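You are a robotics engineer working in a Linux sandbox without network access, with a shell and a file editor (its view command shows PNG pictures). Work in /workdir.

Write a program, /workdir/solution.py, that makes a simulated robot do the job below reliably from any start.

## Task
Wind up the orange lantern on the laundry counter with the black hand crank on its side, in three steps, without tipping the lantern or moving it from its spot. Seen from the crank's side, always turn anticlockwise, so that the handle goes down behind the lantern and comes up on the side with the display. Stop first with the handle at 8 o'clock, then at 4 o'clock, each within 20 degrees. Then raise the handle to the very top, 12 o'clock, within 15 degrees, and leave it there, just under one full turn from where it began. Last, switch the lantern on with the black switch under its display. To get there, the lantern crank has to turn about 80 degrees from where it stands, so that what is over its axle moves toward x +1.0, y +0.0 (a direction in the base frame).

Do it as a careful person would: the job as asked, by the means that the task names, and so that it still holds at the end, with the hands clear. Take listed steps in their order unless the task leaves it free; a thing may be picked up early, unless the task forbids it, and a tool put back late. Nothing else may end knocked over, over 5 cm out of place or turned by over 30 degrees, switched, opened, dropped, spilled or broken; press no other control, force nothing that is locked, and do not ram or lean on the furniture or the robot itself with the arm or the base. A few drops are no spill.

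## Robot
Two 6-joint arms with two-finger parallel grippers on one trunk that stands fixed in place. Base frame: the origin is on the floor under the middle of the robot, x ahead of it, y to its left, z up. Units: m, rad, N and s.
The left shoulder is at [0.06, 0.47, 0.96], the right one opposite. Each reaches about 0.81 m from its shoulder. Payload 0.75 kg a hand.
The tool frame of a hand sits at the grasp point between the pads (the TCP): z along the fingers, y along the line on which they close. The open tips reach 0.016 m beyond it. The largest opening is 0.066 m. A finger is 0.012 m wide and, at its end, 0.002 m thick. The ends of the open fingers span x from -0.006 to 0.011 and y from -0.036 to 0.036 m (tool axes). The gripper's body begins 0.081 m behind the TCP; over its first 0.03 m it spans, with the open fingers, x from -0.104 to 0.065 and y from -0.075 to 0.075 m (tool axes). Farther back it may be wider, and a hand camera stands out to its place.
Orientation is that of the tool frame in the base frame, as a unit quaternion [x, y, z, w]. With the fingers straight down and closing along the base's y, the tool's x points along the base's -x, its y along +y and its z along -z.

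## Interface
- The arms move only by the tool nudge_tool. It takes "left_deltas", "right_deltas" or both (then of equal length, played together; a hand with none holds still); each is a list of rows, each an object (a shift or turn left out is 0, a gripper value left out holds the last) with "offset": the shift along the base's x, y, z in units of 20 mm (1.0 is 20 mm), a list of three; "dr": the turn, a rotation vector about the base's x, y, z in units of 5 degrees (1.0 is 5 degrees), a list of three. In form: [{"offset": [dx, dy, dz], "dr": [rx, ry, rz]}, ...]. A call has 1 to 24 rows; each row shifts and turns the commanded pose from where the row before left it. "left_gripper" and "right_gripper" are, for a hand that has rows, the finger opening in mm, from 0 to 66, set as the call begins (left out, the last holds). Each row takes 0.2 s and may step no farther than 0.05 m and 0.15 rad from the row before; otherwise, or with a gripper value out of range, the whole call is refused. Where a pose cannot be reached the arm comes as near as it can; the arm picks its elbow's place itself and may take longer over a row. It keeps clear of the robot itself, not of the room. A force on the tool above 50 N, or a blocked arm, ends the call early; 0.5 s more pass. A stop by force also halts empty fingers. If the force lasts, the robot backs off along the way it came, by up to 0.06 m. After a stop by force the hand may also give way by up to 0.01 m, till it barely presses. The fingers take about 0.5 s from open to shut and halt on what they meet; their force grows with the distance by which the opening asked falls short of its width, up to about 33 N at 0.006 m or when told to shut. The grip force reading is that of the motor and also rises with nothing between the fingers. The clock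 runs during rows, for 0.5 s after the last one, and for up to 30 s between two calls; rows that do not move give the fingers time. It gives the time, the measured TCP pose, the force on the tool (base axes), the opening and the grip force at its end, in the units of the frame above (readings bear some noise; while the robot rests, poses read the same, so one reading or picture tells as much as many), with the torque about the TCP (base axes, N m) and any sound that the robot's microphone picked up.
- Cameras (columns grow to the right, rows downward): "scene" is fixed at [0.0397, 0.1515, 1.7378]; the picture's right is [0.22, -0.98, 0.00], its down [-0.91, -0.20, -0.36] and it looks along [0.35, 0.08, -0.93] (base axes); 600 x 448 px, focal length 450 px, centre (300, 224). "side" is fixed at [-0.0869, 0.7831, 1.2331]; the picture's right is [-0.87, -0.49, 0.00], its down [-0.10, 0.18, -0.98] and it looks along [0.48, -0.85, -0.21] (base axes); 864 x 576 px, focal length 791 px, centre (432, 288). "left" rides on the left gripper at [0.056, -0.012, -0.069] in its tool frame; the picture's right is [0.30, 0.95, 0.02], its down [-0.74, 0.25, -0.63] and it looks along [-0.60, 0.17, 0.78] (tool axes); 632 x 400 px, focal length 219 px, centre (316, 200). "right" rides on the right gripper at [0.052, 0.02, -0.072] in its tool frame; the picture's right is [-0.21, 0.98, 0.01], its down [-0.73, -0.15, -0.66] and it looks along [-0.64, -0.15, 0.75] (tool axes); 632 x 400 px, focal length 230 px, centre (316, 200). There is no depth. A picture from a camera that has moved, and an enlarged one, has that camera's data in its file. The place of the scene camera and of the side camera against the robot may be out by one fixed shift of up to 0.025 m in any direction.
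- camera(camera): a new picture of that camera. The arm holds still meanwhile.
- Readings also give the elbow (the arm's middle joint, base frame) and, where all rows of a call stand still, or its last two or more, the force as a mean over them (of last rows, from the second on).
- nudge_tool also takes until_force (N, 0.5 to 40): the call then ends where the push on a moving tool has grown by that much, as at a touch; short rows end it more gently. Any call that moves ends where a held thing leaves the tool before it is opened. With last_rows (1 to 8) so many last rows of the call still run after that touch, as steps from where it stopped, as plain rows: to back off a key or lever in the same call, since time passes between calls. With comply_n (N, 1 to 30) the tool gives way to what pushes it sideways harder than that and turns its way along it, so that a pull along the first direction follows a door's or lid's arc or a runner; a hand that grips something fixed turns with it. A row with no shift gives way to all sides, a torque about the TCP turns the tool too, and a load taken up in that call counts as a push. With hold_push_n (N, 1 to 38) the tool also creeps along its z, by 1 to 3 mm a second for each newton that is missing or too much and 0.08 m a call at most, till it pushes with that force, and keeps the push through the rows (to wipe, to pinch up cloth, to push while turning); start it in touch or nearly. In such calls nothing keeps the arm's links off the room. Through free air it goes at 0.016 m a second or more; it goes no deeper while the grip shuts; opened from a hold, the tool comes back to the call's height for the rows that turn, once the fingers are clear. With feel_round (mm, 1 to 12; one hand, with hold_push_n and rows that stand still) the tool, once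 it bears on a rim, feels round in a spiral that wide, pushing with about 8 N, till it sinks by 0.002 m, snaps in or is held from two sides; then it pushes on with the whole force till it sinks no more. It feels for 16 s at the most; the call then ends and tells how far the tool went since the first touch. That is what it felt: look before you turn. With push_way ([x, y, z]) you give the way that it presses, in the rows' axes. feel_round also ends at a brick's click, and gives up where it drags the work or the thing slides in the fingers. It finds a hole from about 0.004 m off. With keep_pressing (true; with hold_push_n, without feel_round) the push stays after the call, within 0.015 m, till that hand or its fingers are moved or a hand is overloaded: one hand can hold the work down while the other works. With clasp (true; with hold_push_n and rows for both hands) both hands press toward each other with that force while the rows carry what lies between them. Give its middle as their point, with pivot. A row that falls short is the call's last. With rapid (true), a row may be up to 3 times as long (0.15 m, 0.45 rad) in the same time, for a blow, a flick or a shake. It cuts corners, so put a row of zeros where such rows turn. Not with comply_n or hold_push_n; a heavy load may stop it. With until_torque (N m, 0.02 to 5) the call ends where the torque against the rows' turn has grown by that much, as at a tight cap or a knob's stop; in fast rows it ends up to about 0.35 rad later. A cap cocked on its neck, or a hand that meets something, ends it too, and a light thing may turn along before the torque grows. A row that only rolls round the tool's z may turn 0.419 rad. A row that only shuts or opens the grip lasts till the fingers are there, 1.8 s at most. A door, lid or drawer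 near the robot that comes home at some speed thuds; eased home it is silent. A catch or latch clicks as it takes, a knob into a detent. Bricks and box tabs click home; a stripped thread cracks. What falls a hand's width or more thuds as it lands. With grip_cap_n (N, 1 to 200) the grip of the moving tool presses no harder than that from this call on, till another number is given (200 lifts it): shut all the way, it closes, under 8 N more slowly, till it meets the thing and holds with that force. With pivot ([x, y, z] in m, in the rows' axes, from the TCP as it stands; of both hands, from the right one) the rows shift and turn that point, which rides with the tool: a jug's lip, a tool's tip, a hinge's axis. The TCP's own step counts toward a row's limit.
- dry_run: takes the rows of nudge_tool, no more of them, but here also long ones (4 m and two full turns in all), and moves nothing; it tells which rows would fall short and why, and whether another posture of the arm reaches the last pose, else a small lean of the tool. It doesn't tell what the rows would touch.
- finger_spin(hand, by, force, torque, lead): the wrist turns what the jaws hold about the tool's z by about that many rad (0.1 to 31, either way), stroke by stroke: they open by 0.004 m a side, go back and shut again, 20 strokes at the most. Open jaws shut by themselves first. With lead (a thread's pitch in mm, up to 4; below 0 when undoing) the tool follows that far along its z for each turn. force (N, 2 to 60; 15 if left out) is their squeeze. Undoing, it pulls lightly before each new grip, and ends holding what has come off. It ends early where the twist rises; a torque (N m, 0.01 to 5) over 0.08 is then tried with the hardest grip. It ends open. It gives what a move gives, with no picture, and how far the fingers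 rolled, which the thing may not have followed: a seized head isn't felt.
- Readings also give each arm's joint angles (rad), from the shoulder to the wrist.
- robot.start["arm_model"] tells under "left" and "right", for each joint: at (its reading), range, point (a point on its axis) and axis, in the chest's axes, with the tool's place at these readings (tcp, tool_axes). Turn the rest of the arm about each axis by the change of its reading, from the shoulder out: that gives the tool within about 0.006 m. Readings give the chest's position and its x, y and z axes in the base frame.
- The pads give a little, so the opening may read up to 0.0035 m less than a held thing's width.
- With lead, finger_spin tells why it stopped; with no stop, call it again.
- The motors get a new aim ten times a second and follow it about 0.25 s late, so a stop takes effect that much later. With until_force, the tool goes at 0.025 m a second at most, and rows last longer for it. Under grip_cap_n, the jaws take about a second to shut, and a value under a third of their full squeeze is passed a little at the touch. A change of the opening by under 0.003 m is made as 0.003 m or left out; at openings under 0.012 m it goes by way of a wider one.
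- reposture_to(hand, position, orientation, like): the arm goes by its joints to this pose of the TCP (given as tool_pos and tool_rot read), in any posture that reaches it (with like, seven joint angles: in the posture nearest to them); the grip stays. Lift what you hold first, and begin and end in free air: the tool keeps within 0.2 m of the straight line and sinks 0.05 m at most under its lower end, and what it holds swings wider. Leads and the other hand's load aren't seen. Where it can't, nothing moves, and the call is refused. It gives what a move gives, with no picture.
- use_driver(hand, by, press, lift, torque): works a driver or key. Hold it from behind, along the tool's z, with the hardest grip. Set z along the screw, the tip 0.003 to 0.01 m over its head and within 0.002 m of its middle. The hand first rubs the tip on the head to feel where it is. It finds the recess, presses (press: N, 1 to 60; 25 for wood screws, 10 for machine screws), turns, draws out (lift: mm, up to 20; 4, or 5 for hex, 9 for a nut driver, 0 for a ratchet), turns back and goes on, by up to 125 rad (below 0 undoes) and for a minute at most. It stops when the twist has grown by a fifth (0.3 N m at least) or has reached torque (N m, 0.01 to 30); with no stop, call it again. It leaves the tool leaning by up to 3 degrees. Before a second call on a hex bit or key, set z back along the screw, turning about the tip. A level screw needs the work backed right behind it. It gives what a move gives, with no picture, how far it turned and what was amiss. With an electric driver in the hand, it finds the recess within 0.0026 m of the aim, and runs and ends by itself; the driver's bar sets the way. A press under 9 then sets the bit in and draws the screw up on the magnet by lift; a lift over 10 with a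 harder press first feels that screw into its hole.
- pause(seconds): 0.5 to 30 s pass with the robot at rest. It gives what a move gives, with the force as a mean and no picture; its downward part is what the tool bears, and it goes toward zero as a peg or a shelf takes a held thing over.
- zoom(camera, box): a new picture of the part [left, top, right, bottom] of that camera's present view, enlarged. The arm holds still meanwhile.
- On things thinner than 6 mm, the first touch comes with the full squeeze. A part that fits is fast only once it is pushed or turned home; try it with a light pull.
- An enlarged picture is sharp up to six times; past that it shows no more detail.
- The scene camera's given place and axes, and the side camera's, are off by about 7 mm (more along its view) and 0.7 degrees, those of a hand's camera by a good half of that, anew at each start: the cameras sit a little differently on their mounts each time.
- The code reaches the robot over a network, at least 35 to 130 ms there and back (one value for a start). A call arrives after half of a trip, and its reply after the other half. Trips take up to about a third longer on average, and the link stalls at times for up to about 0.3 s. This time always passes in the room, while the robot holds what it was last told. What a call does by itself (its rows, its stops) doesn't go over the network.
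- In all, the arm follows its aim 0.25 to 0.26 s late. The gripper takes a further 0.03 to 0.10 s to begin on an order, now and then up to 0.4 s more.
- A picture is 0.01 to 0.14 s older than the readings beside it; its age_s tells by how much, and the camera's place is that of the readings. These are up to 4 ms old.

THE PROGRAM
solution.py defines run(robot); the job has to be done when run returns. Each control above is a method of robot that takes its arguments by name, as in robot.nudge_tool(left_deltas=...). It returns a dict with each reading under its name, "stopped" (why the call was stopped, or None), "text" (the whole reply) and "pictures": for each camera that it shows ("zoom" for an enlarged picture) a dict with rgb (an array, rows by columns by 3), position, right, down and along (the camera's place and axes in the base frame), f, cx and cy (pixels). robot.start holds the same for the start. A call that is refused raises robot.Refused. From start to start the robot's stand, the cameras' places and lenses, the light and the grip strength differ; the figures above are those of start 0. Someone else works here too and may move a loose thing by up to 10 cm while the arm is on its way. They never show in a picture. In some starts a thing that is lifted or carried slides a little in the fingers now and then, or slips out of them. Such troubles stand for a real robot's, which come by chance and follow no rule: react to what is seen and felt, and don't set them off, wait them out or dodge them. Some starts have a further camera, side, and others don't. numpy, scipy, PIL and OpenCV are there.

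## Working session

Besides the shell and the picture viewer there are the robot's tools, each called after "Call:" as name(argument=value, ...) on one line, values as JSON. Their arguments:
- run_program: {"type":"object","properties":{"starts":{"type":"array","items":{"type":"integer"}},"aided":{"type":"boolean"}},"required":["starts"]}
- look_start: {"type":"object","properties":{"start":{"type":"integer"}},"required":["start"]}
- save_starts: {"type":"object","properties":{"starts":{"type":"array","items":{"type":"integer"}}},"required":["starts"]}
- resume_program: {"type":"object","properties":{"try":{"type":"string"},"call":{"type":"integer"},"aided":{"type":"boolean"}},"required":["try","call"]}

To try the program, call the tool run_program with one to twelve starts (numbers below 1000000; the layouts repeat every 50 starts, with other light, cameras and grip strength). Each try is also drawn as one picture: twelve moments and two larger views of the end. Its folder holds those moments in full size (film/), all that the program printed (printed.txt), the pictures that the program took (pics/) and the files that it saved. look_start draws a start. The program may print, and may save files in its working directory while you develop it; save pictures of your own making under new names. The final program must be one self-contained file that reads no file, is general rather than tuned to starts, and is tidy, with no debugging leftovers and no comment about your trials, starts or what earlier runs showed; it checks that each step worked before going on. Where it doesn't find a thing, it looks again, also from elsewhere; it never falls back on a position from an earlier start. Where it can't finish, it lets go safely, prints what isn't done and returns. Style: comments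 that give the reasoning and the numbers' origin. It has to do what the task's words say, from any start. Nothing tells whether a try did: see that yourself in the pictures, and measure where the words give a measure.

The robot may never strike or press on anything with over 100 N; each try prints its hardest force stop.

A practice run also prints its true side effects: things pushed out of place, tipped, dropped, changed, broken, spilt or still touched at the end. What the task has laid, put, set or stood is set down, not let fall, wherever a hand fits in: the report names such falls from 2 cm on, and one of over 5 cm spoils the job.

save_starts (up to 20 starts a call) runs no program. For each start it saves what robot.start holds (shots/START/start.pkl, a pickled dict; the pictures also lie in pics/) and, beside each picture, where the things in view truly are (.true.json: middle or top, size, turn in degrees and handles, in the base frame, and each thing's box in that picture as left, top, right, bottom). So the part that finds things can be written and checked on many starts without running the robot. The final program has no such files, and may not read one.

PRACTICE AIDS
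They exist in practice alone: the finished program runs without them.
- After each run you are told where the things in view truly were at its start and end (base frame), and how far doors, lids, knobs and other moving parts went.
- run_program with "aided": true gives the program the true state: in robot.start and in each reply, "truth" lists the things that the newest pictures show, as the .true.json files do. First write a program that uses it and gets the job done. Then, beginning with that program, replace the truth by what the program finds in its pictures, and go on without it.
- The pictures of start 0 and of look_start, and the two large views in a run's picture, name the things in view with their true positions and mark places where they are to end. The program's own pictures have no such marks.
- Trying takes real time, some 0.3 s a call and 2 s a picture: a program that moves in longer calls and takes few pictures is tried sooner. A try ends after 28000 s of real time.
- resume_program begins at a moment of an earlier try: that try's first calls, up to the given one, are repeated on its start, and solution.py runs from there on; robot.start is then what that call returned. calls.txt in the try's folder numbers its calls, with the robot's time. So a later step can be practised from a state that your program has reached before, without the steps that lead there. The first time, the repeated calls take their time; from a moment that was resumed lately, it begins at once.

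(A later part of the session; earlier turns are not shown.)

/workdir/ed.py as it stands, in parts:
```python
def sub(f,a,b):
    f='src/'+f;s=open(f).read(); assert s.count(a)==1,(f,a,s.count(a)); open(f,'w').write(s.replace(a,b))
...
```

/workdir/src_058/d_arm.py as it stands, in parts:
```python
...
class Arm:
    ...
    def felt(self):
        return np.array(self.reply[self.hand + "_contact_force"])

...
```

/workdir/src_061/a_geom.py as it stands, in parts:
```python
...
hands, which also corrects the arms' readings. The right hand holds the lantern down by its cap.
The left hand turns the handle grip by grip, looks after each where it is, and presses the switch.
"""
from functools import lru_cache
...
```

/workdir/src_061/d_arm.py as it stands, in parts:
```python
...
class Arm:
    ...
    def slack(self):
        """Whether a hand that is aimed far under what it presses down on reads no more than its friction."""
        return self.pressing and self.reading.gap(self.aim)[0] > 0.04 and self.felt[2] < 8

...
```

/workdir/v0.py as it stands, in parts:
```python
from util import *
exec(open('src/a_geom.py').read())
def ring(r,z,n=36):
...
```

```bash
cd /workdir && cat > e1.py <<'E'
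from ed import *
sub('d_arm.py','self.felt[2] < 8','self.felt[2] < 10')
sub('a_geom.py','''The left hand turns the handle grip by grip, looks after each where it is, and presses the switch.
''','''The left hand turns the handle grip by grip and looks after each where it is, while the right
hand's camera watches that the lantern stays put. Last, the left hand presses the switch.
''')
E
python e1.py; python mkfinal.py; python lint.py; wc -l solution.py; sed -n '/^# -* the job/,$p' solution.py | sed -n 1,215p
```

```text
1371 solution.py
# ---------------------------------------------------------------- the job

# The crank takes about 0.7 N m: half comes from the pads' twist (N m), half from a force at its radius (N).
CRANK_TWIST, CRANK_FORCE = 0.35, 7.0
# The robot stops at a reading of 50 N, and the joints' friction adds up to 15 N to what the holding hand gives.
HOLDING_FORCE, SAFE_READING = 27.0, 42.0
RISING = 0, 0.15, 0.4, 0.7, 1  # shares of the holding force, for taking it up gently


class Job:
    """The steps of the job. Each checks its result and raises Trouble if it has failed."""

    def __init__(self, robot):
        self.robot = robot
        # With the display toward the robot, the crank is on the left hand's side.
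        self.worker, self.holder = self.arms = Arm(robot, "left"), Arm(robot, "right")
        self.worker.mate, self.holder.mate = self.holder, self.worker
        self.belief = Belief(robot, {arm.hand: arm for arm in self.arms})
        self.plan, self.dip, self.depth = None, None, None
        self.stopped_at, self.switched = {}, False
        # Where the lantern belongs, how far the hands have moved it from there, and the turn in that which is meant.
        self.spot, self.drift, self.meant = None, Pose(), 0.0
        self.weight, self.firmness, self.effort = HOLDING_FORCE, 1.0, CRANK_FORCE

    @property
    def lantern(self):
        return self.belief.lantern

    @property
    def askew(self):
        return rotvec(self.drift.R)[2]

    @property
    def astray(self):
        """Whether one more slip might take the lantern the 0.05 m or 30 degrees that count as out of place."""
        return np.linalg.norm(self.drift.p[:2]) > 0.035 or abs(self.askew) > 26 * DEG

    def move(self, arm, path, speed):
        if not path:
            raise Trouble(f"there is no clear way for the {arm.hand} hand")
        if not arm.follow(path, speed):
            raise Trouble(f"the {arm.hand} arm was held up on its way")

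    def draw_out(self, arm):
        """Takes a hand that is close to anything straight into free air."""
        pose = arm.pose()
        if self.plan.clearance(arm, pose, arm.opening) < 0.012:
            shift = self.plan.way_out(arm, pose)
            self.move(arm, [pose @ Pose(share * shift) for share in (0.2, 0.5, 1)], 0.06)

    def stand_back(self, arm):
        """Takes a hand to where it is clear of the lantern and sees all of it."""
        self.draw_out(arm)
        if self.plan.over_rack(arm):
            self.move(arm, self.plan.over_rack(arm), 0.1)
        routes = (self.plan.route(arm, pose) for pose in self.plan.viewpoints(arm)[:3])
        self.move(arm, next(filter(None, routes), None), 0.15)

    def approach(self, arm, target, shift=None, stride=np.inf):
        """Brings a hand to target(), a pose at the lantern. It stops to look after each stride and a shift short of
        the target, and plans anew if the lantern is farther off than the arm's own error of 25 mm explains."""
        shift = self.plan.way_out(arm, target()) if shift is None else shift
        self.draw_out(arm)
        for _ in range(10):
            path = self.plan.route(arm, target() @ Pose(shift))
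            if not path:
                self.stand_back(arm)
                path = self.plan.route(arm, target() @ Pose(shift)) or []
            leg = path[:1 + sum(arm.pose().gap(pose)[0] < stride for pose in path[1:])]
            self.move(arm, leg, 0.15)
            self.look(arm)
            if leg == path and arm.pose().gap(target() @ Pose(shift))[0] < 0.035:
                return self.move(arm, [target() @ Pose(share * shift) for share in (0.85, 0.6, 0.3, 0)], 0.06)
        raise Trouble("the lantern keeps moving")

    def look(self, arm, crank=False, least=0.4):
        """Finds the lantern with a hand's camera; the second picture allows for a move of 0.1 m."""
        if self.belief.look(arm, crank, least):
            return
        self.belief.loosen(0.04, 15 * DEG)
        if not self.belief.look(arm, crank):
            raise Trouble(f"the {arm.hand} camera doesn't find the lantern where it was")

    def survey(self):
        """Finds the lantern with whichever fixed camera sees it."""
        for _ in range(3):
            for camera in ("scene", "side"):
                fit = camera in self.robot.start["pictures"] and self.belief.survey(camera)
                if fit:
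                    return fit
            # A hand may hide the lantern. Leaning back at the shoulder takes it up and away from the counter.
            for arm in self.arms:
                angles = arm.chain.angles(arm.pose())
                if angles[1] > -0.5:
                    path = [arm.chain.tool(angles + [0, -lean, lean / 2, 0, 0, 0]) for lean in (0.1, 0.2, 0.3)]
                    self.move(arm, path, 0.1)
        raise Trouble("the lantern was not found")

    def find(self):
        """Finds the lantern and the counter from afar, then with each hand's camera from nearby."""
        fit = self.survey()
        self.plan = Planner(self.belief, counter_corner(View(self.robot.start["pictures"]["scene"]), fit.thing.pose.p))
        for arm in self.arms:
            self.stand_back(arm)
        fit = self.survey()
        self.look(self.worker, crank=True)
        self.look(self.holder)
        # The fixed camera misplaces the counter just as it has misplaced the lantern.
        self.plan.corner = self.plan.corner.shifted(self.lantern.pose.p - fit.thing.pose.p)

    def bear_down(self, path, shares, aside=0.0):
        """Presses the holding hand down at each pose of a path with a share of the weight, and aside with a force."""
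        self.holder.pressing = True
        if not self.holder.follow(path, 0.03, [np.r_[aside - share * self.weight * UP, 0, 0, 0] for share in shares]):
            self.weight *= 0.85
            raise Trouble("the robot stopped the hand that holds the lantern")

    def seat(self):
        return self.plan.on_cap(self.holder, self.dip, self.depth)

    @property
    def seated(self):
        """15 mm aside a finger comes off the cap, and with nothing under it the hand sinks by 60 mm."""
        return self.dip is not None and self.holder.pose().gap(self.seat())[0] < 0.015

    def check_hold(self):
        if not self.seated:
            raise Trouble("the holding hand is off the cap")
        if not self.holder.pressing:
            self.bear_down([self.holder.pose()] * 5, RISING)

    def hold(self):
        """Presses the lantern onto the counter by its cap. It is too wide for the fingers
        anywhere, and the 10 N that the crank takes would tip it or push it away."""
        arm = self.holder
        self.dip, self.depth = self.plan.holding_dip(arm), self.plan.cap_depth(arm)
        # The hand comes in level: from higher up, its camera would look past the cap.
        # Until it is held the lantern may be moved by someone, hence the short strides.
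        self.approach(arm, lambda: self.seat().shifted(0.02 * UP), rot(-self.dip * EY) @ (-0.05 * UP), stride=0.05)
        self.set_down()
        self.spot = self.lantern.pose @ self.drift.inv()

    def set_down(self):
        """Lowers the holding hand from just above the cap and lets it bear on it."""
        self.look(self.holder)
        above = self.seat().shifted(0.01 * UP)
        self.move(self.holder, [above], 0.03)
        self.bear_down([above] + [self.seat()] * 4, RISING)
        self.check_hold()

    def lift_off(self):
        """Raises the holding hand straight off the cap, so that it can't drag the lantern along."""
        self.holder.relax()
        self.holder.settle(self.holder.pose().shifted(0.015 * UP))

    def hold_firmer(self):
        """Braces the strokes from now on, with up to a quarter more weight while the reading leaves room for it."""
        self.plan.braced = True
        if np.linalg.norm(self.holder.felt) < SAFE_READING:
            self.firmness = min(self.firmness + 0.125, 1.25)

    def brace(self):
        """Sets the holding hand against the coming stroke. It leans against 0.4 of the stroke's level
        force, which is the share of the cap's height at which the axle lies."""
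        arm, self.depth = self.holder, self.plan.cap_depth(self.holder)
        if arm.pose().gap(self.seat())[0] > 0.005:
            self.lift_off()
            self.move(arm, [self.seat().shifted(0.02 * UP)], 0.04)
            self.set_down()
        thrust = self.effort * self.plan.thrust() * self.lantern.pose.R[:, 0]
        self.bear_down([arm.pose()] * 2, [self.firmness] * 2, -0.4 * thrust)

    def globe(self):
        """Where on the counter the holding hand's camera sees the middle of the globe, right before it."""
        fit = self.belief.sight(self.holder, least=0.3)
        return (fit.thing if fit else self.lantern).pose(0.165 * UP)[:2]

    def turn_lantern(self, by):
        """Turns the lantern on its spot with the holding hand, by 8 degrees at the most, and looks how far it went."""
        now, seat, by = self.lantern.pose, self.holder.pose(), np.clip(by, -8 * DEG, 8 * DEG)
        places = [now @ Pose(R=rot(share * by * UP)) for share in (0, 0.5, 1)]
        path = [place @ now.inv() @ seat for place in places]
        if self.plan.leeway(self.holder, path[-1]) < 0:
            return
        self.bear_down(path, (1, 1, 1))
        self.lantern.pose = places[-1]
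        self.belief.loosen(0.003, 4 * DEG)
        self.look(self.worker)
        self.drift = self.spot.inv() @ self.lantern.pose

    def bring_in_reach(self):
        """Where the crank faces so far away that part of its circle is out of reach, turns it toward
        the working arm. That is undone at the end, and stays under the 30 degrees that count as out of place."""
        for _ in range(3):
            if abs(self.askew) > 15 * DEG or self.plan.in_reach(self.worker):
                return
            x = self.lantern.pose.inv()(self.worker.chain.shoulder)[0]
            self.turn_lantern(np.sign(-x) * 19 * DEG - self.askew)
            self.meant = self.askew

    def straighten(self, meant=0.0, within=4 * DEG):
        """Turns the lantern back to face as it is meant to; the pictures tell that to about 2 degrees."""
        for _ in range(4):
            if abs(self.askew - meant) > within:
                self.stand_back(self.worker)
                self.turn_lantern(meant - self.askew)

    def roll(self, span, globe):
        """Turns the crank by the gripped handle, step by step while the globe stays in its place, and tells how
        far it went. The arm is soft, so it is given a force: along the circle as much as keeps the handle
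        going (0.4 N more for each degree that it trails), and across the circle what cancels any force felt there."""
        arm, lantern = self.worker, self.lantern
        axle, axis, start = lantern.pose(AXLE_HEIGHT * UP), lantern.pose.R[:, 1], arm.pose()
        grip = start(PADS) - axle
        spoke = unit(grip - grip @ axis * axis)
```

Call:
run_program(starts=[30,31,32,33,34])

```text
start 30: the program ran to its end; ended at 276 s after 173 calls; force stops 0; side effects: none; picture: runs/064_start30/film.png
truly, at the start (base frame, m): lantern crank middle [0.431, 0.126, 0.977], turned to 40.0 degrees (shut 0.0, open 360.0); lantern switch middle [0.337, 0.122, 0.916], turned to -10.0 degrees (shut -10.0, open 10.0); wind-up lantern middle [0.376, 0.092, 0.982], turned -128.0 degrees; hand towel middle [0.44, 0.571, 0.932], its own corners [[0.269, 0.547, 0.814], [0.591, 0.56, 0.804], [0.603, 0.576, 0.836], [0.287, 0.594, 0.816]], 12% lying open; canvas shoe middle [0.355, -0.254, 0.908], turned -3.0 degrees; shoe dryer middle [0.624, -0.181, 0.941], turned -90.0 degrees; succulent middle [0.782, 0.12, 0.921], turned 20.0 degrees
truly, at the end (base frame, m): lantern crank middle [0.415, 0.139, 0.985], turned to 357.9 degrees (shut 0.0, open 360.0); lantern switch middle [0.34, 0.12, 0.916], turned to 10.0 degrees (shut -10.0, open 10.0); wind-up lantern middle [0.379, 0.09, 0.982], turned -127.0 degrees; canvas shoe middle [0.355, -0.254, 0.908], turned -3.0 degrees; tea towel middle [0.576, 0.487, 1.184], its own corners [[0.433, 0.483, 1.082], [0.706, 0.471, 1.091], [0.715, 0.501, 1.083], [0.443, 0.503, 1.093]], 12% lying open; hand towel middle [0.44, 0.571, 0.932], its own corners [[0.269, 0.547, 0.814], [0.591, 0.56, 0.804],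 [0.603, 0.576, 0.836], [0.287, 0.594, 0.816]], 12% lying open; shoe dryer middle [0.624, -0.181, 0.941], turned -90.0 degrees
truly, parts that move: lantern crank turns from 0 (shut) to 360 (open) degrees: 40 at the start, 39.8 to 357.9 on the way, 357.9 at the end; lantern switch turns from -10 (shut) to 10 (open) degrees: -10 at the start, -10 to 10 on the way, 10 at the end; shoe dryer button slides from 0 (shut) to 3 (open) mm: -0 at the start, -0 to -0 on the way, -0 at the end; sewing drawer slides from 0 (shut) to 390 (open) mm: 0 at the start, 0 to 0 on the way, 0 at the end
The handle rests +2 degrees from 8 o'clock.
The handle rests +3 degrees from 4 o'clock.
The handle rests -2 degrees from 12 o'clock.
The switch has clicked over.

start 31: the program ran to its end; ended at 383 s after 270 calls; force stops 0; side effects: none; picture: runs/064_start31/film.png
truly, at the start (base frame, m): lantern crank middle [0.513, 0.111, 0.984], turned to 40.0 degrees (shut 0.0, open 360.0); lantern switch middle [0.421, 0.127, 0.923], turned to -10.0 degrees (shut -10.0, open 10.0); wind-up lantern middle [0.453, 0.089, 0.989], turned -140.0 degrees; canvas shoe middle [0.396, -0.254, 0.915], turned -5.0 degrees; hand towel middle [0.521, 0.566, 0.939], its own corners [[0.348, 0.551, 0.821], [0.671, 0.547, 0.811], [0.684, 0.563, 0.843], [0.369, 0.596, 0.823]], 12% lying open; tea towel middle [0.653, 0.476, 1.191], its own corners [[0.509, 0.479, 1.089], [0.782, 0.454, 1.098], [0.792, 0.483, 1.09], [0.52, 0.498, 1.1]], 12% lying open; shoe dryer button middle [0.496, -0.296, 0.898], slid to -0.0 (shut 0.0, open 0.003)
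truly, at the end (base frame, m): lantern crank middle [0.498, 0.13, 0.992], turned to 355.3 degrees (shut 0.0, open 360.0); lantern switch middle [0.422, 0.124, 0.923], turned to 10.0 degrees (shut -10.0, open 10.0); wind-up lantern middle [0.455, 0.087, 0.989], turned -138.0 degrees; canvas shoe middle [0.396, -0.254, 0.915], turned -5.0 degrees; tea towel middle [0.653, 0.476, 1.191], its own corners [[0.509, 0.479, 1.089], [0.782, 0.454, 1.098], [0.792, 0.483, 1.09], [0.52, 0.498, 1.1]], 12% lying open; shoe dryer button middle [0.496, -0.296, 0.898], slid to -0.0 (shut 0.0, open 0.003); hand towel middle [0.521, 0.566, 0.939], its own corners [[0.348, 0.551, 0.821], [0.671, 0.547, 0.811], [0.684, 0.563, 0.843], [0.369, 0.596, 0.823]], 12% lying open; shoe dryer middle [0.668, -0.194, 0.948], turned -92.0 degrees
truly, parts that move: lantern crank turns from 0 (shut) to 360 (open) degrees: 40 at the start, 40 to 355.3 on the way, 355.3 at the end; lantern switch turns from -10 (shut) to 10 (open) degrees: -10 at the start, -10 to 10 on the way, 10 at the end; shoe dryer button slides from 0 (shut) to 3 (open) mm: -0 at the start, -0 to -0 on the way, -0 at the end; sewing drawer slides from 0 (shut) to 390 (open) mm: 0 at the start, 0 to 0 on the way, 0 at the end
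The handle rests +1 degrees from 8 o'clock.
The handle rests -1 degrees from 4 o'clock.
The handle rests -5 degrees from 12 o'clock.
The switch has clicked over.

start 32: the program ran to its end; ended at 315 s after 210 calls; force stops 0; side effects: none; picture: runs/064_start32/film.png
truly, at the start (base frame, m): lantern crank middle [0.392, 0.087, 0.995], turned to 40.0 degrees (shut 0.0, open 360.0); lantern switch middle [0.389, -0.007, 0.933], turned to -10.0 degrees (shut -10.0, open 10.0); wind-up lantern middle [0.422, 0.029, 1.0], turned -42.0 degrees; canvas shoe middle [0.361, -0.299, 0.926], turned -8.0 degrees; shoe dryer button middle [0.459, -0.347, 0.909], slid to -0.0 (shut 0.0, open 0.003); hand towel middle [0.524, 0.513, 0.95], its own corners [[0.351, 0.506, 0.832], [0.673, 0.488, 0.822], [0.687, 0.503, 0.854], [0.374, 0.551, 0.833]], 12% lying open; shoe dryer middle [0.636, -0.252, 0.959], turned -95.0 degrees
truly, at the end (base frame, m): lantern crank middle [0.376, 0.068, 1.002], turned to 353.6 degrees (shut 0.0, open 360.0); lantern switch middle [0.389, -0.007, 0.934], turned to 10.0 degrees (shut -10.0, open 10.0); wind-up lantern middle [0.423, 0.029, 1.0], turned -44.0 degrees; canvas shoe middle [0.361, -0.299, 0.926], turned -8.0 degrees; shoe dryer middle [0.636, -0.252, 0.959], turned -95.0 degrees
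truly, parts that move: lantern crank turns from 0 (shut) to 360 (open) degrees: 40 at the start, 40 to 353.6 on the way, 353.6 at the end; lantern switch turns from -10 (shut) to 10 (open) degrees: -10 at the start, -10 to 10 on the way, 10 at the end; shoe dryer button slides from 0 (shut) to 3 (open) mm: -0 at the start, -0 to -0 on the way, -0 at the end; sewing drawer slides from 0 (shut) to 390 (open) mm: 0 at the start, 0 to 0 on the way, 0 at the end
The handle rests -0 degrees from 8 o'clock.
The handle rests +2 degrees from 4 o'clock.
The handle rests -6 degrees from 12 o'clock.
The switch has clicked over.

start 33: the program ran to its end; ended at 268 s after 177 calls; force stops 0; side effects: none; picture: runs/064_start33/film.png
truly, at the start (base frame, m): lantern crank middle [0.385, 0.133, 0.983], turned to 40.0 degrees (shut 0.0, open 360.0); lantern switch middle [0.383, 0.039, 0.922], turned to -10.0 degrees (shut -10.0, open 10.0); wind-up lantern middle [0.416, 0.076, 0.988], turned -41.0 degrees; canvas shoe middle [0.396, -0.255, 0.914], turned -2.0 degrees; shoe dryer button middle [0.499, -0.292, 0.897], slid to -0.0 (shut 0.0, open 0.003); hand towel middle [0.472, 0.57, 0.939], its own corners [[0.3, 0.545, 0.821], [0.623, 0.561, 0.81], [0.634, 0.577, 0.842], [0.318, 0.591, 0.822]], 12% lying open
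truly, at the end (base frame, m): lantern crank middle [0.367, 0.111, 0.991], turned to 359.3 degrees (shut 0.0, open 360.0); lantern switch middle [0.383, 0.034, 0.922], turned to 10.0 degrees (shut -10.0, open 10.0); wind-up lantern middle [0.415, 0.072, 0.988], turned -39.0 degrees; canvas shoe middle [0.396, -0.255, 0.914], turned -2.0 degrees; tea towel middle [0.609, 0.489, 1.191], its own corners [[0.465, 0.483, 1.088], [0.739, 0.474, 1.097], [0.747, 0.504, 1.09], [0.475, 0.503, 1.099]], 12% lying open; shoe dryer middle [0.665, -0.179, 0.947], turned -89.0 degrees
truly, parts that move: lantern crank turns from 0 (shut) to 360 (open) degrees: 40 at the start, 40 to 359.3 on the way, 359.3 at the end; lantern switch turns from -10 (shut) to 10 (open) degrees: -10 at the start, -10 to 10 on the way, 10 at the end; shoe dryer button slides from 0 (shut) to 3 (open) mm: -0 at the start, -0 to -0 on the way, -0 at the end; sewing drawer slides from 0 (shut) to 390 (open) mm: 0 at the start, 0 to 0 on the way, 0 at the end
The handle rests -2 degrees from 8 o'clock.
The handle rests +1 degrees from 4 o'clock.
The handle rests -1 degrees from 12 o'clock.
The switch has clicked over.

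start 34: the program ran to its end; ended at 238 s after 154 calls; force stops 0; side effects: none; picture: runs/064_start34/film.png
truly, at the start (base frame, m): lantern crank middle [0.46, 0.163, 0.992], turned to 40.0 degrees (shut 0.0, open 360.0); lantern switch middle [0.405, 0.087, 0.931], turned to -10.0 degrees (shut -10.0, open 10.0); wind-up lantern middle [0.453, 0.098, 0.997], turned -77.0 degrees; canvas shoe middle [0.453, -0.231, 0.923], turned 3.0 degrees; tea towel middle [0.605, 0.527, 1.2], its own corners [[0.462, 0.51, 1.097], [0.735, 0.523, 1.106], [0.741, 0.553, 1.099], [0.47, 0.531, 1.108]], 12% lying open; shoe dryer button middle [0.558, -0.26, 0.906], slid to -0.0 (shut 0.0, open 0.003); hand towel middle [0.461, 0.598, 0.948], its own corners [[0.293, 0.558, 0.83], [0.612, 0.601, 0.82], [0.623, 0.618, 0.851], [0.307, 0.606, 0.831]], 12% lying open
truly, at the end (base frame, m): lantern crank middle [0.435, 0.156, 1.0], turned to 359.7 degrees (shut 0.0, open 360.0); lantern switch middle [0.402, 0.085, 0.932], turned to 10.0 degrees (shut -10.0, open 10.0); wind-up lantern middle [0.45, 0.098, 0.997], turned -76.0 degrees; canvas shoe middle [0.453, -0.231, 0.923], turned 3.0 degrees; shoe dryer button middle [0.558, -0.26, 0.906], slid to -0.0 (shut 0.0, open 0.003); tea towel middle [0.605, 0.527, 1.2], its own corners [[0.462, 0.51, 1.097], [0.735, 0.523, 1.106], [0.741, 0.553, 1.099], [0.47, 0.531, 1.108]], 12% lying open; shoe dryer middle [0.714, -0.134, 0.956], turned -84.0 degrees
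truly, parts that move: lantern crank turns from 0 (shut) to 360 (open) degrees: 40 at the start, 40 to 359.7 on the way, 359.7 at the end; lantern switch turns from -10 (shut) to 10 (open) degrees: -10 at the start, -10 to 10 on the way, 10 at the end; shoe dryer button slides from 0 (shut) to 3 (open) mm: -0 at the start, -0 to -0 on the way, -0 at the end; sewing drawer slides from 0 (shut) to 390 (open) mm: 0 at the start, 0 to 0 on the way, 0 at the end
The handle rests +2 degrees from 8 o'clock.
The handle rests +2 degrees from 4 o'clock.
The handle rests -0 degrees from 12 o'clock.
The switch has clicked over.
```

```bash
cd /workdir && cp solution.py final_v2.py && cp -r src src_064
```

```text
(no output)
```

View /workdir/runs/064_start31/film.png

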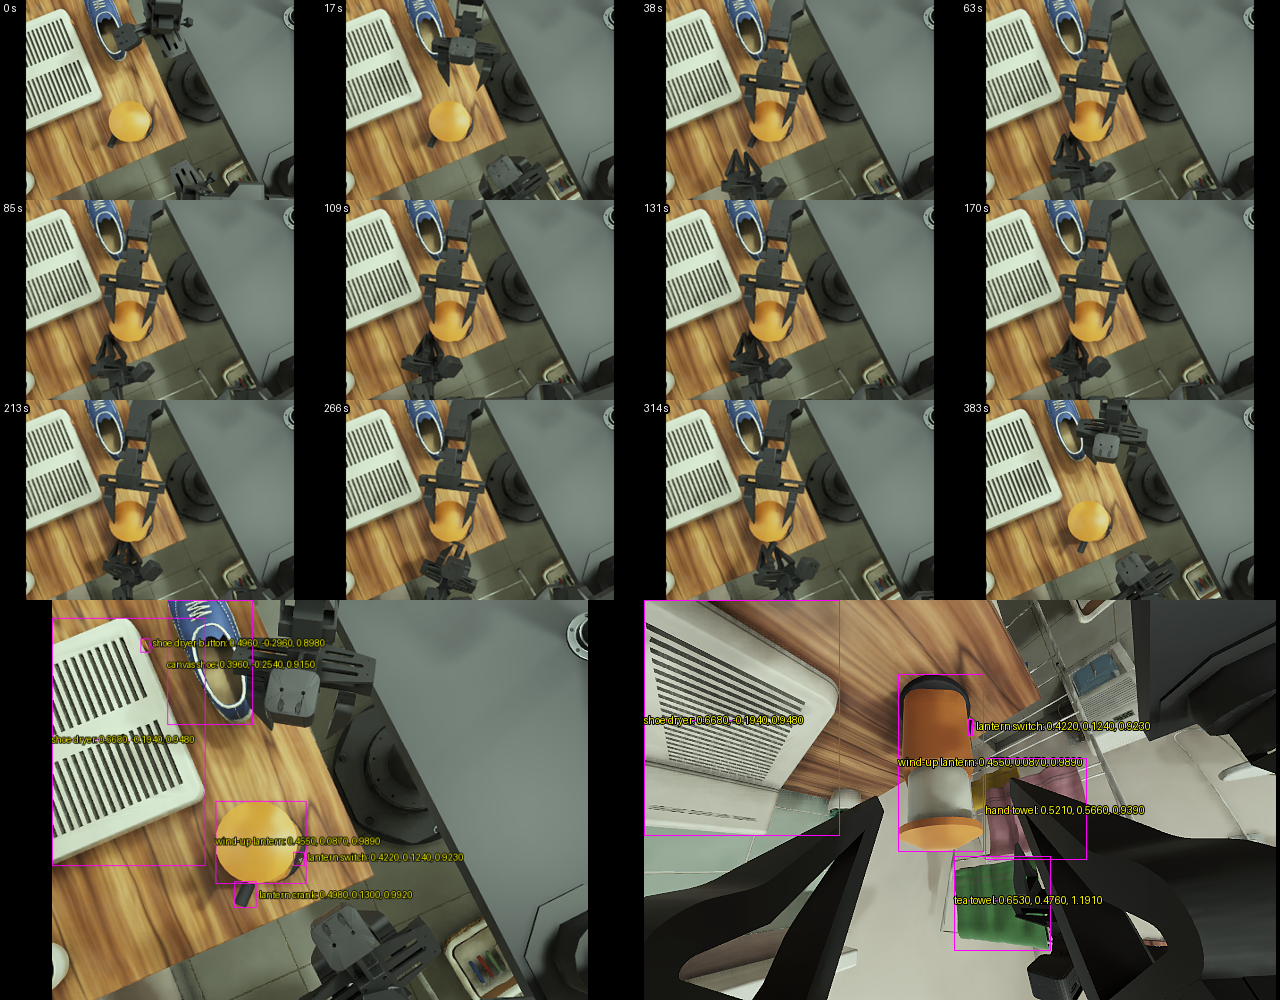

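Call:
run_program(starts=[35,37,38,40,42,43,45,47,48,49])

```text
start 35: the program ran to its end; ended at 221 s after 143 calls; force stops 0; side effects: none; picture: runs/065_start35/film.png
truly, at the start (base frame, m): lantern crank middle [0.485, 0.146, 0.978], turned to 40.0 degrees (shut 0.0, open 360.0); lantern switch middle [0.428, 0.071, 0.917], turned to -10.0 degrees (shut -10.0, open 10.0); wind-up lantern middle [0.476, 0.082, 0.983], turned -78.0 degrees; canvas shoe middle [0.482, -0.249, 0.909], turned 2.0 degrees; hand towel middle [0.502, 0.58, 0.933], its own corners [[0.333, 0.543, 0.816], [0.653, 0.581, 0.805], [0.664, 0.597, 0.837], [0.347, 0.59, 0.817]], 12% lying open; tea towel middle [0.644, 0.508, 1.186], its own corners [[0.501, 0.492, 1.083], [0.775, 0.502, 1.092], [0.781, 0.532, 1.084], [0.51, 0.512, 1.094]], 12% lying open; shoe dryer button middle [0.587, -0.279, 0.892], slid to -0.0 (shut 0.0, open 0.003)
truly, at the end (base frame, m): lantern crank middle [0.463, 0.14, 0.986], turned to 358.0 degrees (shut 0.0, open 360.0); lantern switch middle [0.427, 0.071, 0.917], turned to 10.0 degrees (shut -10.0, open 10.0); wind-up lantern middle [0.476, 0.081, 0.983], turned -79.0 degrees; canvas shoe middle [0.482, -0.249, 0.909], turned 2.0 degrees; shoe dryer button middle [0.587, -0.279, 0.892], slid to -0.0 (shut 0.0, open 0.003)
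truly, parts that move: lantern crank turns from 0 (shut) to 360 (open) degrees: 40 at the start, 40 to 358 on the way, 358 at the end; lantern switch turns from -10 (shut) to 10 (open) degrees: -10 at the start, -10 to 10 on the way, 10 at the end; shoe dryer button slides from 0 (shut) to 3 (open) mm: -0 at the start, -0 to -0 on the way, -0 at the end; sewing drawer slides from 0 (shut) to 390 (open) mm: 0 at the start, 0 to 0 on the way, 0 at the end
The handle rests +2 degrees from 8 o'clock.
The handle rests +1 degrees from 4 o'clock.
The handle rests -2 degrees from 12 o'clock.
The switch has clicked over.

start 37: the program ran to its end; ended at 274 s after 176 calls; force stops 0; side effects: none; picture: runs/065_start37/film.png
truly, at the start (base frame, m): lantern crank middle [0.475, 0.065, 0.986], turned to 40.0 degrees (shut 0.0, open 360.0); lantern switch middle [0.382, 0.07, 0.924], turned to -10.0 degrees (shut -10.0, open 10.0); wind-up lantern middle [0.417, 0.036, 0.991], turned -134.0 degrees; canvas shoe middle [0.366, -0.298, 0.917], turned -8.0 degrees; shoe dryer button middle [0.465, -0.345, 0.9], slid to -0.0 (shut 0.0, open 0.003); tea towel middle [0.65, 0.422, 1.193], its own corners [[0.506, 0.43, 1.09], [0.777, 0.395, 1.099], [0.789, 0.424, 1.092], [0.518, 0.449, 1.101]], 12% lying open; hand towel middle [0.521, 0.516, 0.941], its own corners [[0.348, 0.507, 0.823], [0.67, 0.492, 0.813], [0.684, 0.507, 0.845], [0.37, 0.552, 0.825]], 12% lying open; shoe dryer middle [0.641, -0.248, 0.95], turned -95.0 degrees
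truly, at the end (base frame, m): lantern crank middle [0.458, 0.081, 0.994], turned to 358.4 degrees (shut 0.0, open 360.0); lantern switch middle [0.381, 0.07, 0.925], turned to 10.0 degrees (shut -10.0, open 10.0); wind-up lantern middle [0.417, 0.036, 0.991], turned -134.0 degrees; canvas shoe middle [0.366, -0.298, 0.917], turned -8.0 degrees; shoe dryer button middle [0.465, -0.345, 0.9], slid to -0.0 (shut 0.0, open 0.003); tea towel middle [0.65, 0.422, 1.193], its own corners [[0.506, 0.43, 1.09], [0.777, 0.395, 1.099], [0.789, 0.424, 1.092], [0.518, 0.449, 1.101]], 12% lying open; hand towel middle [0.521, 0.516, 0.941], its own corners [[0.348, 0.507, 0.823], [0.67, 0.492, 0.813], [0.684, 0.507, 0.845], [0.37, 0.552, 0.825]], 12% lying open; shoe dryer middle [0.641, -0.248, 0.95], turned -95.0 degrees
truly, parts that move: lantern crank turns from 0 (shut) to 360 (open) degrees: 40 at the start, 39.9 to 358.4 on the way, 358.4 at the end; lantern switch turns from -10 (shut) to 10 (open) degrees: -10 at the start, -10 to 10 on the way, 10 at the end; shoe dryer button slides from 0 (shut) to 3 (open) mm: -0 at the start, -0 to -0 on the way, -0 at the end; sewing drawer slides from 0 (shut) to 390 (open) mm: 0 at the start, 0 to 0 on the way, 0 at the end
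The handle rests +2 degrees from 8 o'clock.
The handle rests +2 degrees from 4 o'clock.
The handle rests -1 degrees from 12 o'clock.
The switch has clicked over.

start 38: the program ran to its end; ended at 305 s after 202 calls; force stops 0; side effects: none; picture: runs/065_start38/film.png
truly, at the start (base frame, m): lantern crank middle [0.522, 0.114, 0.986], turned to 40.0 degrees (shut 0.0, open 360.0); lantern switch middle [0.429, 0.122, 0.925], turned to -10.0 degrees (shut -10.0, open 10.0); wind-up lantern middle [0.463, 0.087, 0.991], turned -136.0 degrees; hand towel middle [0.513, 0.569, 0.942], its own corners [[0.343, 0.538, 0.824], [0.664, 0.564, 0.813], [0.675, 0.58, 0.845], [0.359, 0.585, 0.825]], 12% lying open; canvas shoe middle [0.461, -0.259, 0.917], turned 0.0 degrees; tea towel middle [0.653, 0.491, 1.194], its own corners [[0.509, 0.481, 1.091], [0.783, 0.48, 1.1], [0.79, 0.51, 1.093], [0.519, 0.501, 1.102]], 12% lying open; shoe dryer button middle [0.565, -0.292, 0.9], slid to -0.0 (shut 0.0, open 0.003)
truly, at the end (base frame, m): lantern crank middle [0.506, 0.129, 0.994], turned to 358.4 degrees (shut 0.0, open 360.0); lantern switch middle [0.428, 0.121, 0.925], turned to 10.0 degrees (shut -10.0, open 10.0); wind-up lantern middle [0.463, 0.086, 0.991], turned -135.0 degrees; canvas shoe middle [0.461, -0.259, 0.917], turned 0.0 degrees; tea towel middle [0.653, 0.491, 1.194], its own corners [[0.509, 0.481, 1.091], [0.783, 0.48, 1.1], [0.79, 0.51, 1.093], [0.519, 0.501, 1.102]], 12% lying open; shoe dryer button middle [0.565, -0.292, 0.9], slid to -0.0 (shut 0.0, open 0.003); hand towel middle [0.513, 0.569, 0.942], its own corners [[0.343, 0.538, 0.824], [0.664, 0.564, 0.813], [0.675, 0.58, 0.845], [0.359, 0.585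, 0.825]], 12% lying open
truly, parts that move: lantern crank turns from 0 (shut) to 360 (open) degrees: 40 at the start, 40 to 358.4 on the way, 358.4 at the end; lantern switch turns from -10 (shut) to 10 (open) degrees: -10 at the start, -10 to 10 on the way, 10 at the end; shoe dryer button slides from 0 (shut) to 3 (open) mm: -0 at the start, -0 to -0 on the way, -0 at the end; sewing drawer slides from 0 (shut) to 390 (open) mm: 0 at the start, 0 to 0 on the way, 0 at the end
The handle rests +8 degrees from 8 o'clock.
The handle rests +3 degrees from 4 o'clock.
The handle rests -1 degrees from 12 o'clock.
The switch has clicked over.

start 40: the program ran to its end; ended at 288 s after 181 calls; force stops 0; side effects: none; picture: runs/065_start40/film.png
truly, at the start (base frame, m): lantern crank middle [0.4, 0.145, 0.995], turned to 40.0 degrees (shut 0.0, open 360.0); lantern switch middle [0.337, 0.075, 0.934], turned to -10.0 degrees (shut -10.0, open 10.0); wind-up lantern middle [0.386, 0.082, 1.0], turned -82.0 degrees; canvas shoe middle [0.356, -0.252, 0.926], turned -3.0 degrees; tea towel middle [0.578, 0.489, 1.203], its own corners [[0.434, 0.485, 1.1], [0.707, 0.473, 1.109], [0.716, 0.502, 1.102], [0.444, 0.504, 1.111]], 12% lying open; hand towel middle [0.441, 0.572, 0.951], its own corners [[0.27, 0.548, 0.833], [0.592, 0.561, 0.823], [0.604, 0.577, 0.854], [0.288, 0.595, 0.834]], 12% lying open; shoe dryer button middle [0.458, -0.29, 0.909], slid to -0.0 (shut 0.0, open 0.003); shoe dryer middle [0.625, -0.179, 0.959], turned -90.0 degrees
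truly, at the end (base frame, m): lantern crank middle [0.379, 0.141, 1.003], turned to 359.8 degrees (shut 0.0, open 360.0); lantern switch middle [0.339, 0.073, 0.935], turned to 10.0 degrees (shut -10.0, open 10.0); wind-up lantern middle [0.388, 0.08, 1.0], turned -82.0 degrees; canvas shoe middle [0.356, -0.252, 0.926], turned -3.0 degrees; shoe dryer button middle [0.458, -0.29, 0.909], slid to -0.0 (shut 0.0, open 0.003); shoe dryer middle [0.625, -0.179, 0.959], turned -90.0 degrees; tea towel middle [0.578, 0.489, 1.203], its own corners [[0.434, 0.485, 1.1], [0.707, 0.473, 1.109], [0.716, 0.502, 1.102], [0.444, 0.504, 1.111]], 12% lying open
truly, parts that move: lantern crank turns from 0 (shut) to 360 (open) degrees: 40 at the start, 40 to 359.8 on the way, 359.8 at the end; lantern switch turns from -10 (shut) to 10 (open) degrees: -10 at the start, -10 to 10 on the way, 10 at the end; shoe dryer button slides from 0 (shut) to 3 (open) mm: -0 at the start, -0 to -0 on the way, -0 at the end; sewing drawer slides from 0 (shut) to 390 (open) mm: 0 at the start, 0 to 0 on the way, 0 at the end
The handle rests +2 degrees from 8 o'clock.
The handle rests +2 degrees from 4 o'clock.
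The handle rests -0 degrees from 12 o'clock.
The switch has clicked over.

start 42: the program ran to its end; ended at 197 s after 127 calls; force stops 0; side effects: none; picture: runs/065_start42/film.png
truly, at the start (base frame, m): lantern crank middle [0.442, 0.127, 0.985], turned to 40.0 degrees (shut 0.0, open 360.0); lantern switch middle [0.363, 0.076, 0.924], turned to -10.0 degrees (shut -10.0, open 10.0); wind-up lantern middle [0.412, 0.069, 0.99], turned -97.0 degrees; hand towel middle [0.511, 0.538, 0.94], its own corners [[0.338, 0.529, 0.823], [0.66, 0.515, 0.812], [0.673, 0.53, 0.844], [0.36, 0.573, 0.824]], 12% lying open; tea towel middle [0.64, 0.444, 1.193], its own corners [[0.496, 0.452, 1.09], [0.768, 0.417, 1.099], [0.779, 0.446, 1.092], [0.508, 0.47, 1.101]], 12% lying open; canvas shoe middle [0.343, -0.325, 0.916], turned 2.0 degrees; shoe dryer middle [0.632, -0.226, 0.949], turned -94.0 degrees
truly, at the end (base frame, m): lantern crank middle [0.419, 0.13, 0.993], turned to 358.6 degrees (shut 0.0, open 360.0); lantern switch middle [0.363, 0.075, 0.924], turned to 10.0 degrees (shut -10.0, open 10.0); wind-up lantern middle [0.412, 0.069, 0.99], turned -97.0 degrees; canvas shoe middle [0.343, -0.325, 0.916], turned 2.0 degrees; tea towel middle [0.64, 0.444, 1.193], its own corners [[0.496, 0.452, 1.09], [0.768, 0.417, 1.099], [0.779, 0.446, 1.092], [0.508, 0.47, 1.101]], 12% lying open; hand towel middle [0.511, 0.538, 0.94], its own corners [[0.338, 0.529, 0.823], [0.66, 0.515, 0.812], [0.673, 0.53, 0.844], [0.36, 0.573, 0.824]], 12% lying open; shoe dryer middle [0.632, -0.226, 0.949], turned -94.0 degrees
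truly, parts that move: lantern crank turns from 0 (shut) to 360 (open) degrees: 40 at the start, 40 to 358.6 on the way, 358.6 at the end; lantern switch turns from -10 (shut) to 10 (open) degrees: -10 at the start, -10 to 10 on the way, 10 at the end; sewing drawer slides from 0 (shut) to 390 (open) mm: 31.5 at the start, 31.5 to 31.5 on the way, 31.5 at the end
The handle rests +2 degrees from 8 o'clock.
The handle rests -1 degrees from 4 o'clock.
The handle rests -1 degrees from 12 o'clock.
The switch has clicked over.

start 43: the program ran to its end; ended at 252 s after 155 calls; force stops 0; side effects: none; picture: runs/065_start43/film.png
truly, at the start (base frame, m): lantern crank middle [0.446, 0.174, 0.989], turned to 40.0 degrees (shut 0.0, open 360.0); lantern switch middle [0.373, 0.114, 0.928], turned to -10.0 degrees (shut -10.0, open 10.0); left loafer middle [0.456, -0.587, 0.92], turned 5.0 degrees; canvas shoe middle [0.408, -0.238, 0.92], turned -2.0 degrees; shoe dryer button middle [0.51, -0.274, 0.903], slid to -0.0 (shut 0.0, open 0.003); wind-up lantern middle [0.423, 0.113, 0.994], turned -91.0 degrees; right loafer middle [0.741, -0.489, 0.92], turned -87.0 degrees; shoe polisher switch middle [0.663, -0.713, 0.993], turned to -10.0 degrees (shut -10.0, open 10.0); tea towel middle [0.616, 0.507, 1.197], its own corners [[0.472, 0.501, 1.094], [0.746, 0.493, 1.103], [0.754, 0.523, 1.095], [0.483, 0.52, 1.105]], 12% lying open; bead scoop middle [0.431, -0.836, 0.904], turned 176.0 degrees; hand towel middle [0.479, 0.588, 0.944], its own corners [[0.307, 0.561, 0.827], [0.629, 0.579, 0.816], [0.641, 0.596, 0.848], [0.325, 0.608, 0.828]], 12% lying open; shoe polisher middle [0.73, -0.809, 0.993], turned -89.0 degrees
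truly, at the end (base frame, m): lantern crank middle [0.424, 0.174, 0.997], turned to 355.7 degrees (shut 0.0, open 360.0); lantern switch middle [0.372, 0.117, 0.928], turned to 10.0 degrees (shut -10.0, open 10.0); wind-up lantern middle [0.422, 0.113, 0.994], turned -95.0 degrees; canvas shoe middle [0.408, -0.238, 0.92], turned -2.0 degrees; shoe dryer button middle [0.51, -0.274, 0.903], slid to -0.0 (shut 0.0, open 0.003); tea towel middle [0.616, 0.507, 1.197], its own corners [[0.472, 0.501, 1.094], [0.746, 0.493, 1.103], [0.754, 0.523, 1.095], [0.483, 0.52, 1.105]], 12% lying open; hand towel middle [0.479, 0.588, 0.944], its own corners [[0.307, 0.561, 0.827], [0.629, 0.579, 0.816], [0.641, 0.596, 0.848], [0.325, 0.608, 0.828]], 12% lying open; shoe dryer middle [0.675, -0.16, 0.953], turned -89.0 degrees
truly, parts that move: lantern crank turns from 0 (shut) to 360 (open) degrees: 40 at the start, 40 to 355.7 on the way, 355.7 at the end; lantern switch turns from -10 (shut) to 10 (open) degrees: -10 at the start, -10 to 10 on the way, 10 at the end; shoe dryer button slides from 0 (shut) to 3 (open) mm: -0 at the start, -0 to -0 on the way, -0 at the end; shoe polisher switch turns from -10 (shut) to 10 (open) degrees: -10 at the start, -10 to -10 on the way, -10 at the end; sewing drawer slides from 0 (shut) to 390 (open) mm: 0 at the start, 0 to 0 on the way, 0 at the end
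The handle rests -2 degrees from 8 o'clock.
The handle rests +1 degrees from 4 o'clock.
The handle rests -3 degrees from 12 o'clock.
The switch has clicked over.

start 45: the program ran to its end; ended at 318 s after 205 calls; force stops 0; side effects: none; picture: runs/065_start45/film.png
truly, at the start (base frame, m): lantern crank middle [0.467, 0.069, 0.995], turned to 40.0 degrees (shut 0.0, open 360.0); lantern switch middle [0.374, 0.083, 0.933], turned to -10.0 degrees (shut -10.0, open 10.0); wind-up lantern middle [0.407, 0.046, 1.0], turned -139.0 degrees; canvas shoe middle [0.347, -0.278, 0.926], turned -4.0 degrees; shoe dryer button middle [0.46, -0.334, 0.909], slid to -0.0 (shut 0.0, open 0.003); hand towel middle [0.521, 0.527, 0.95], its own corners [[0.347, 0.518, 0.832], [0.67, 0.502, 0.822], [0.683, 0.517, 0.854], [0.37, 0.563, 0.833]], 12% lying open; tea towel middle [0.649, 0.432, 1.202], its own corners [[0.505, 0.441, 1.099], [0.776, 0.404, 1.108], [0.788, 0.433, 1.101], [0.517, 0.459, 1.11]], 12% lying open
truly, at the end (base frame, m): lantern crank middle [0.454, 0.086, 1.003], turned to 354.9 degrees (shut 0.0, open 360.0); lantern switch middle [0.377, 0.082, 0.934], turned to 10.0 degrees (shut -10.0, open 10.0); wind-up lantern middle [0.409, 0.044, 1.0], turned -139.0 degrees; canvas shoe middle [0.347, -0.278, 0.926], turned -4.0 degrees; tea towel middle [0.649, 0.432, 1.202], its own corners [[0.505, 0.441, 1.099], [0.776, 0.404, 1.108], [0.788, 0.433, 1.101], [0.517, 0.459, 1.11]], 12% lying open; shoe dryer button middle [0.46, -0.334, 0.909], slid to -0.0 (shut 0.0, open 0.003); hand towel middle [0.521, 0.527, 0.95], its own corners [[0.347, 0.518, 0.832], [0.67, 0.502, 0.822], [0.683, 0.517, 0.854], [0.37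, 0.563, 0.833]], 12% lying open; shoe dryer middle [0.637, -0.238, 0.959], turned -95.0 degrees
truly, parts that move: lantern crank turns from 0 (shut) to 360 (open) degrees: 40 at the start, 40 to 354.9 on the way, 354.9 at the end; lantern switch turns from -10 (shut) to 10 (open) degrees: -10 at the start, -10 to 10 on the way, 10 at the end; shoe dryer button slides from 0 (shut) to 3 (open) mm: -0 at the start, -0 to -0 on the way, -0 at the end; sewing drawer slides from 0 (shut) to 390 (open) mm: 55.5 at the start, 55.5 to 55.5 on the way, 55.5 at the end
The handle rests +1 degrees from 8 o'clock.
The handle rests +1 degrees from 4 o'clock.
The handle rests -5 degrees from 12 o'clock.
The switch has clicked over.

start 47: the program ran to its end; ended at 250 s after 156 calls; force stops 0; side effects: none; picture: runs/065_start47/film.png
truly, at the start (base frame, m): lantern crank middle [0.478, 0.141, 0.981], turned to 40.0 degrees (shut 0.0, open 360.0); lantern switch middle [0.385, 0.142, 0.92], turned to -10.0 degrees (shut -10.0, open 10.0); wind-up lantern middle [0.422, 0.11, 0.986], turned -131.0 degrees; canvas shoe middle [0.434, -0.224, 0.912], turned 3.0 degrees; shoe dryer button middle [0.539, -0.251, 0.895], slid to -0.0 (shut 0.0, open 0.003); tea towel middle [0.581, 0.536, 1.189], its own corners [[0.439, 0.518, 1.086], [0.712, 0.533, 1.095], [0.718, 0.563, 1.088], [0.447, 0.538, 1.097]], 12% lying open; hand towel middle [0.438, 0.605, 0.936], its own corners [[0.269, 0.565, 0.819], [0.589, 0.609, 0.808], [0.599, 0.626, 0.84], [0.283, 0.613, 0.82]], 12% lying open
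truly, at the end (base frame, m): lantern crank middle [0.46, 0.157, 0.989], turned to 355.5 degrees (shut 0.0, open 360.0); lantern switch middle [0.385, 0.142, 0.92], turned to 10.0 degrees (shut -10.0, open 10.0); wind-up lantern middle [0.422, 0.109, 0.986], turned -131.0 degrees; canvas shoe middle [0.434, -0.224, 0.912], turned 3.0 degrees; shoe dryer button middle [0.539, -0.251, 0.895], slid to -0.0 (shut 0.0, open 0.003); tea towel middle [0.581, 0.536, 1.189], its own corners [[0.439, 0.518, 1.086], [0.712, 0.533, 1.095], [0.718, 0.563, 1.088], [0.447, 0.538, 1.097]], 12% lying open; hand towel middle [0.438, 0.605, 0.936], its own corners [[0.269, 0.565, 0.819], [0.589, 0.609, 0.808], [0.599, 0.626, 0.84], [0.283, 0.613, 0.82]], 12% lying open
truly, parts that move: lantern crank turns from 0 (shut) to 360 (open) degrees: 40 at the start, 40 to 355.5 on the way, 355.5 at the end; lantern switch turns from -10 (shut) to 10 (open) degrees: -10 at the start, -10 to 10 on the way, 10 at the end; shoe dryer button slides from 0 (shut) to 3 (open) mm: -0 at the start, -0 to -0 on the way, -0 at the end; sewing drawer slides from 0 (shut) to 390 (open) mm: 51 at the start, 51 to 51 on the way, 51 at the end
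The handle rests +3 degrees from 8 o'clock.
The handle rests +1 degrees from 4 o'clock.
The handle rests -5 degrees from 12 o'clock.
The switch has clicked over.

start 48: the program ran to its end; ended at 299 s after 180 calls; force stops 0; side effects: none; picture: runs/065_start48/film.png
truly, at the start (base frame, m): lantern crank middle [0.494, 0.122, 0.984], turned to 40.0 degrees (shut 0.0, open 360.0); lantern switch middle [0.4, 0.12, 0.923], turned to -10.0 degrees (shut -10.0, open 10.0); wind-up lantern middle [0.439, 0.089, 0.989], turned -129.0 degrees; canvas shoe middle [0.437, -0.24, 0.915], turned 2.0 degrees; hand towel middle [0.452, 0.588, 0.939], its own corners [[0.283, 0.55, 0.822], [0.603, 0.59, 0.811], [0.613, 0.607, 0.843], [0.297, 0.598, 0.823]], 12% lying open; tea towel middle [0.595, 0.517, 1.192], its own corners [[0.452, 0.501, 1.089], [0.725, 0.512, 1.098], [0.731, 0.542, 1.091], [0.46, 0.521, 1.1]], 12% lying open; shoe dryer button middle [0.542, -0.269, 0.898], slid to -0.0 (shut 0.0, open 0.003)
truly, at the end (base frame, m): lantern crank middle [0.475, 0.136, 0.992], turned to 356.9 degrees (shut 0.0, open 360.0); lantern switch middle [0.4, 0.12, 0.923], turned to 10.0 degrees (shut -10.0, open 10.0); wind-up lantern middle [0.438, 0.088, 0.989], turned -129.0 degrees; canvas shoe middle [0.437, -0.24, 0.915], turned 2.0 degrees; shoe dryer button middle [0.542, -0.269, 0.898], slid to -0.0 (shut 0.0, open 0.003); tea towel middle [0.595, 0.517, 1.192], its own corners [[0.452, 0.501, 1.089], [0.725, 0.512, 1.098], [0.731, 0.542, 1.091], [0.46, 0.521, 1.1]], 12% lying open; hand towel middle [0.452, 0.588, 0.939], its own corners [[0.283, 0.55, 0.822], [0.603, 0.59, 0.811], [0.613, 0.607, 0.843], [0.297, 0.598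, 0.823]], 12% lying open; shoe dryer middle [0.699, -0.145, 0.948], turned -85.0 degrees
truly, parts that move: lantern crank turns from 0 (shut) to 360 (open) degrees: 40 at the start, 40 to 356.9 on the way, 356.9 at the end; lantern switch turns from -10 (shut) to 10 (open) degrees: -10 at the start, -10 to 10 on the way, 10 at the end; shoe dryer button slides from 0 (shut) to 3 (open) mm: -0 at the start, -0 to -0 on the way, -0 at the end; sewing drawer slides from 0 (shut) to 390 (open) mm: 71.8 at the start, 71.8 to 71.8 on the way, 71.8 at the end
The handle rests +2 degrees from 8 o'clock.
The handle rests +1 degrees from 4 o'clock.
The handle rests -3 degrees from 12 o'clock.
The switch has clicked over.

start 49: the program ran to its end; ended at 340 s after 217 calls; force stops 0; side effects: none; picture: runs/065_start49/film.png
truly, at the start (base frame, m): lantern crank middle [0.493, 0.153, 0.988], turned to 40.0 degrees (shut 0.0, open 360.0); lantern switch middle [0.399, 0.153, 0.927], turned to -10.0 degrees (shut -10.0, open 10.0); left loafer middle [0.509, -0.581, 0.919], turned 9.0 degrees; canvas shoe middle [0.437, -0.236, 0.919], turned 2.0 degrees; hand towel middle [0.451, 0.592, 0.943], its own corners [[0.282, 0.554, 0.826], [0.602, 0.594, 0.815], [0.613, 0.611, 0.847], [0.296, 0.602, 0.827]], 12% lying open; wind-up lantern middle [0.437, 0.121, 0.993], turned -130.0 degrees; shoe dryer button middle [0.542, -0.265, 0.902], slid to -0.0 (shut 0.0, open 0.003); tea towel middle [0.594, 0.521, 1.196], its own corners [[0.451, 0.505, 1.093], [0.724, 0.516, 1.102], [0.73, 0.546, 1.095], [0.46, 0.525, 1.104]], 12% lying open; right loafer middle [0.787, -0.463, 0.919], turned -83.0 degrees; shoe polisher switch middle [0.725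, -0.692, 0.992], turned to -10.0 degrees (shut -10.0, open 10.0); bead scoop middle [0.501, -0.832, 0.903], turned -180.0 degrees
truly, at the end (base frame, m): lantern crank middle [0.478, 0.167, 0.996], turned to 358.1 degrees (shut 0.0, open 360.0); lantern switch middle [0.402, 0.152, 0.927], turned to 10.0 degrees (shut -10.0, open 10.0); wind-up lantern middle [0.439, 0.12, 0.993], turned -130.0 degrees; canvas shoe middle [0.437, -0.236, 0.919], turned 2.0 degrees; tea towel middle [0.594, 0.521, 1.196], its own corners [[0.451, 0.505, 1.093], [0.724, 0.516, 1.102], [0.73, 0.546, 1.095], [0.46, 0.525, 1.104]], 12% lying open; hand towel middle [0.451, 0.592, 0.943], its own corners [[0.282, 0.554, 0.826], [0.602, 0.594, 0.815], [0.613, 0.611, 0.847], [0.296, 0.602, 0.827]], 12% lying open
truly, parts that move: lantern crank turns from 0 (shut) to 360 (open) degrees: 40 at the start, 40 to 358.1 on the way, 358.1 at the end; lantern switch turns from -10 (shut) to 10 (open) degrees: -10 at the start, -10 to 10 on the way, 10 at the end; shoe dryer button slides from 0 (shut) to 3 (open) mm: -0 at the start, -0 to -0 on the way, -0 at the end; shoe polisher switch turns from -10 (shut) to 10 (open) degrees: -10 at the start, -10 to -10 on the way, -10 at the end; sewing drawer slides from 0 (shut) to 390 (open) mm: 0 at the start, 0 to 0 on the way, 0 at the end
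The handle rests +2 degrees from 8 o'clock.
The handle rests -0 degrees from 4 o'clock.
The handle rests -2 degrees from 12 o'clock.
The switch has clicked over.
```

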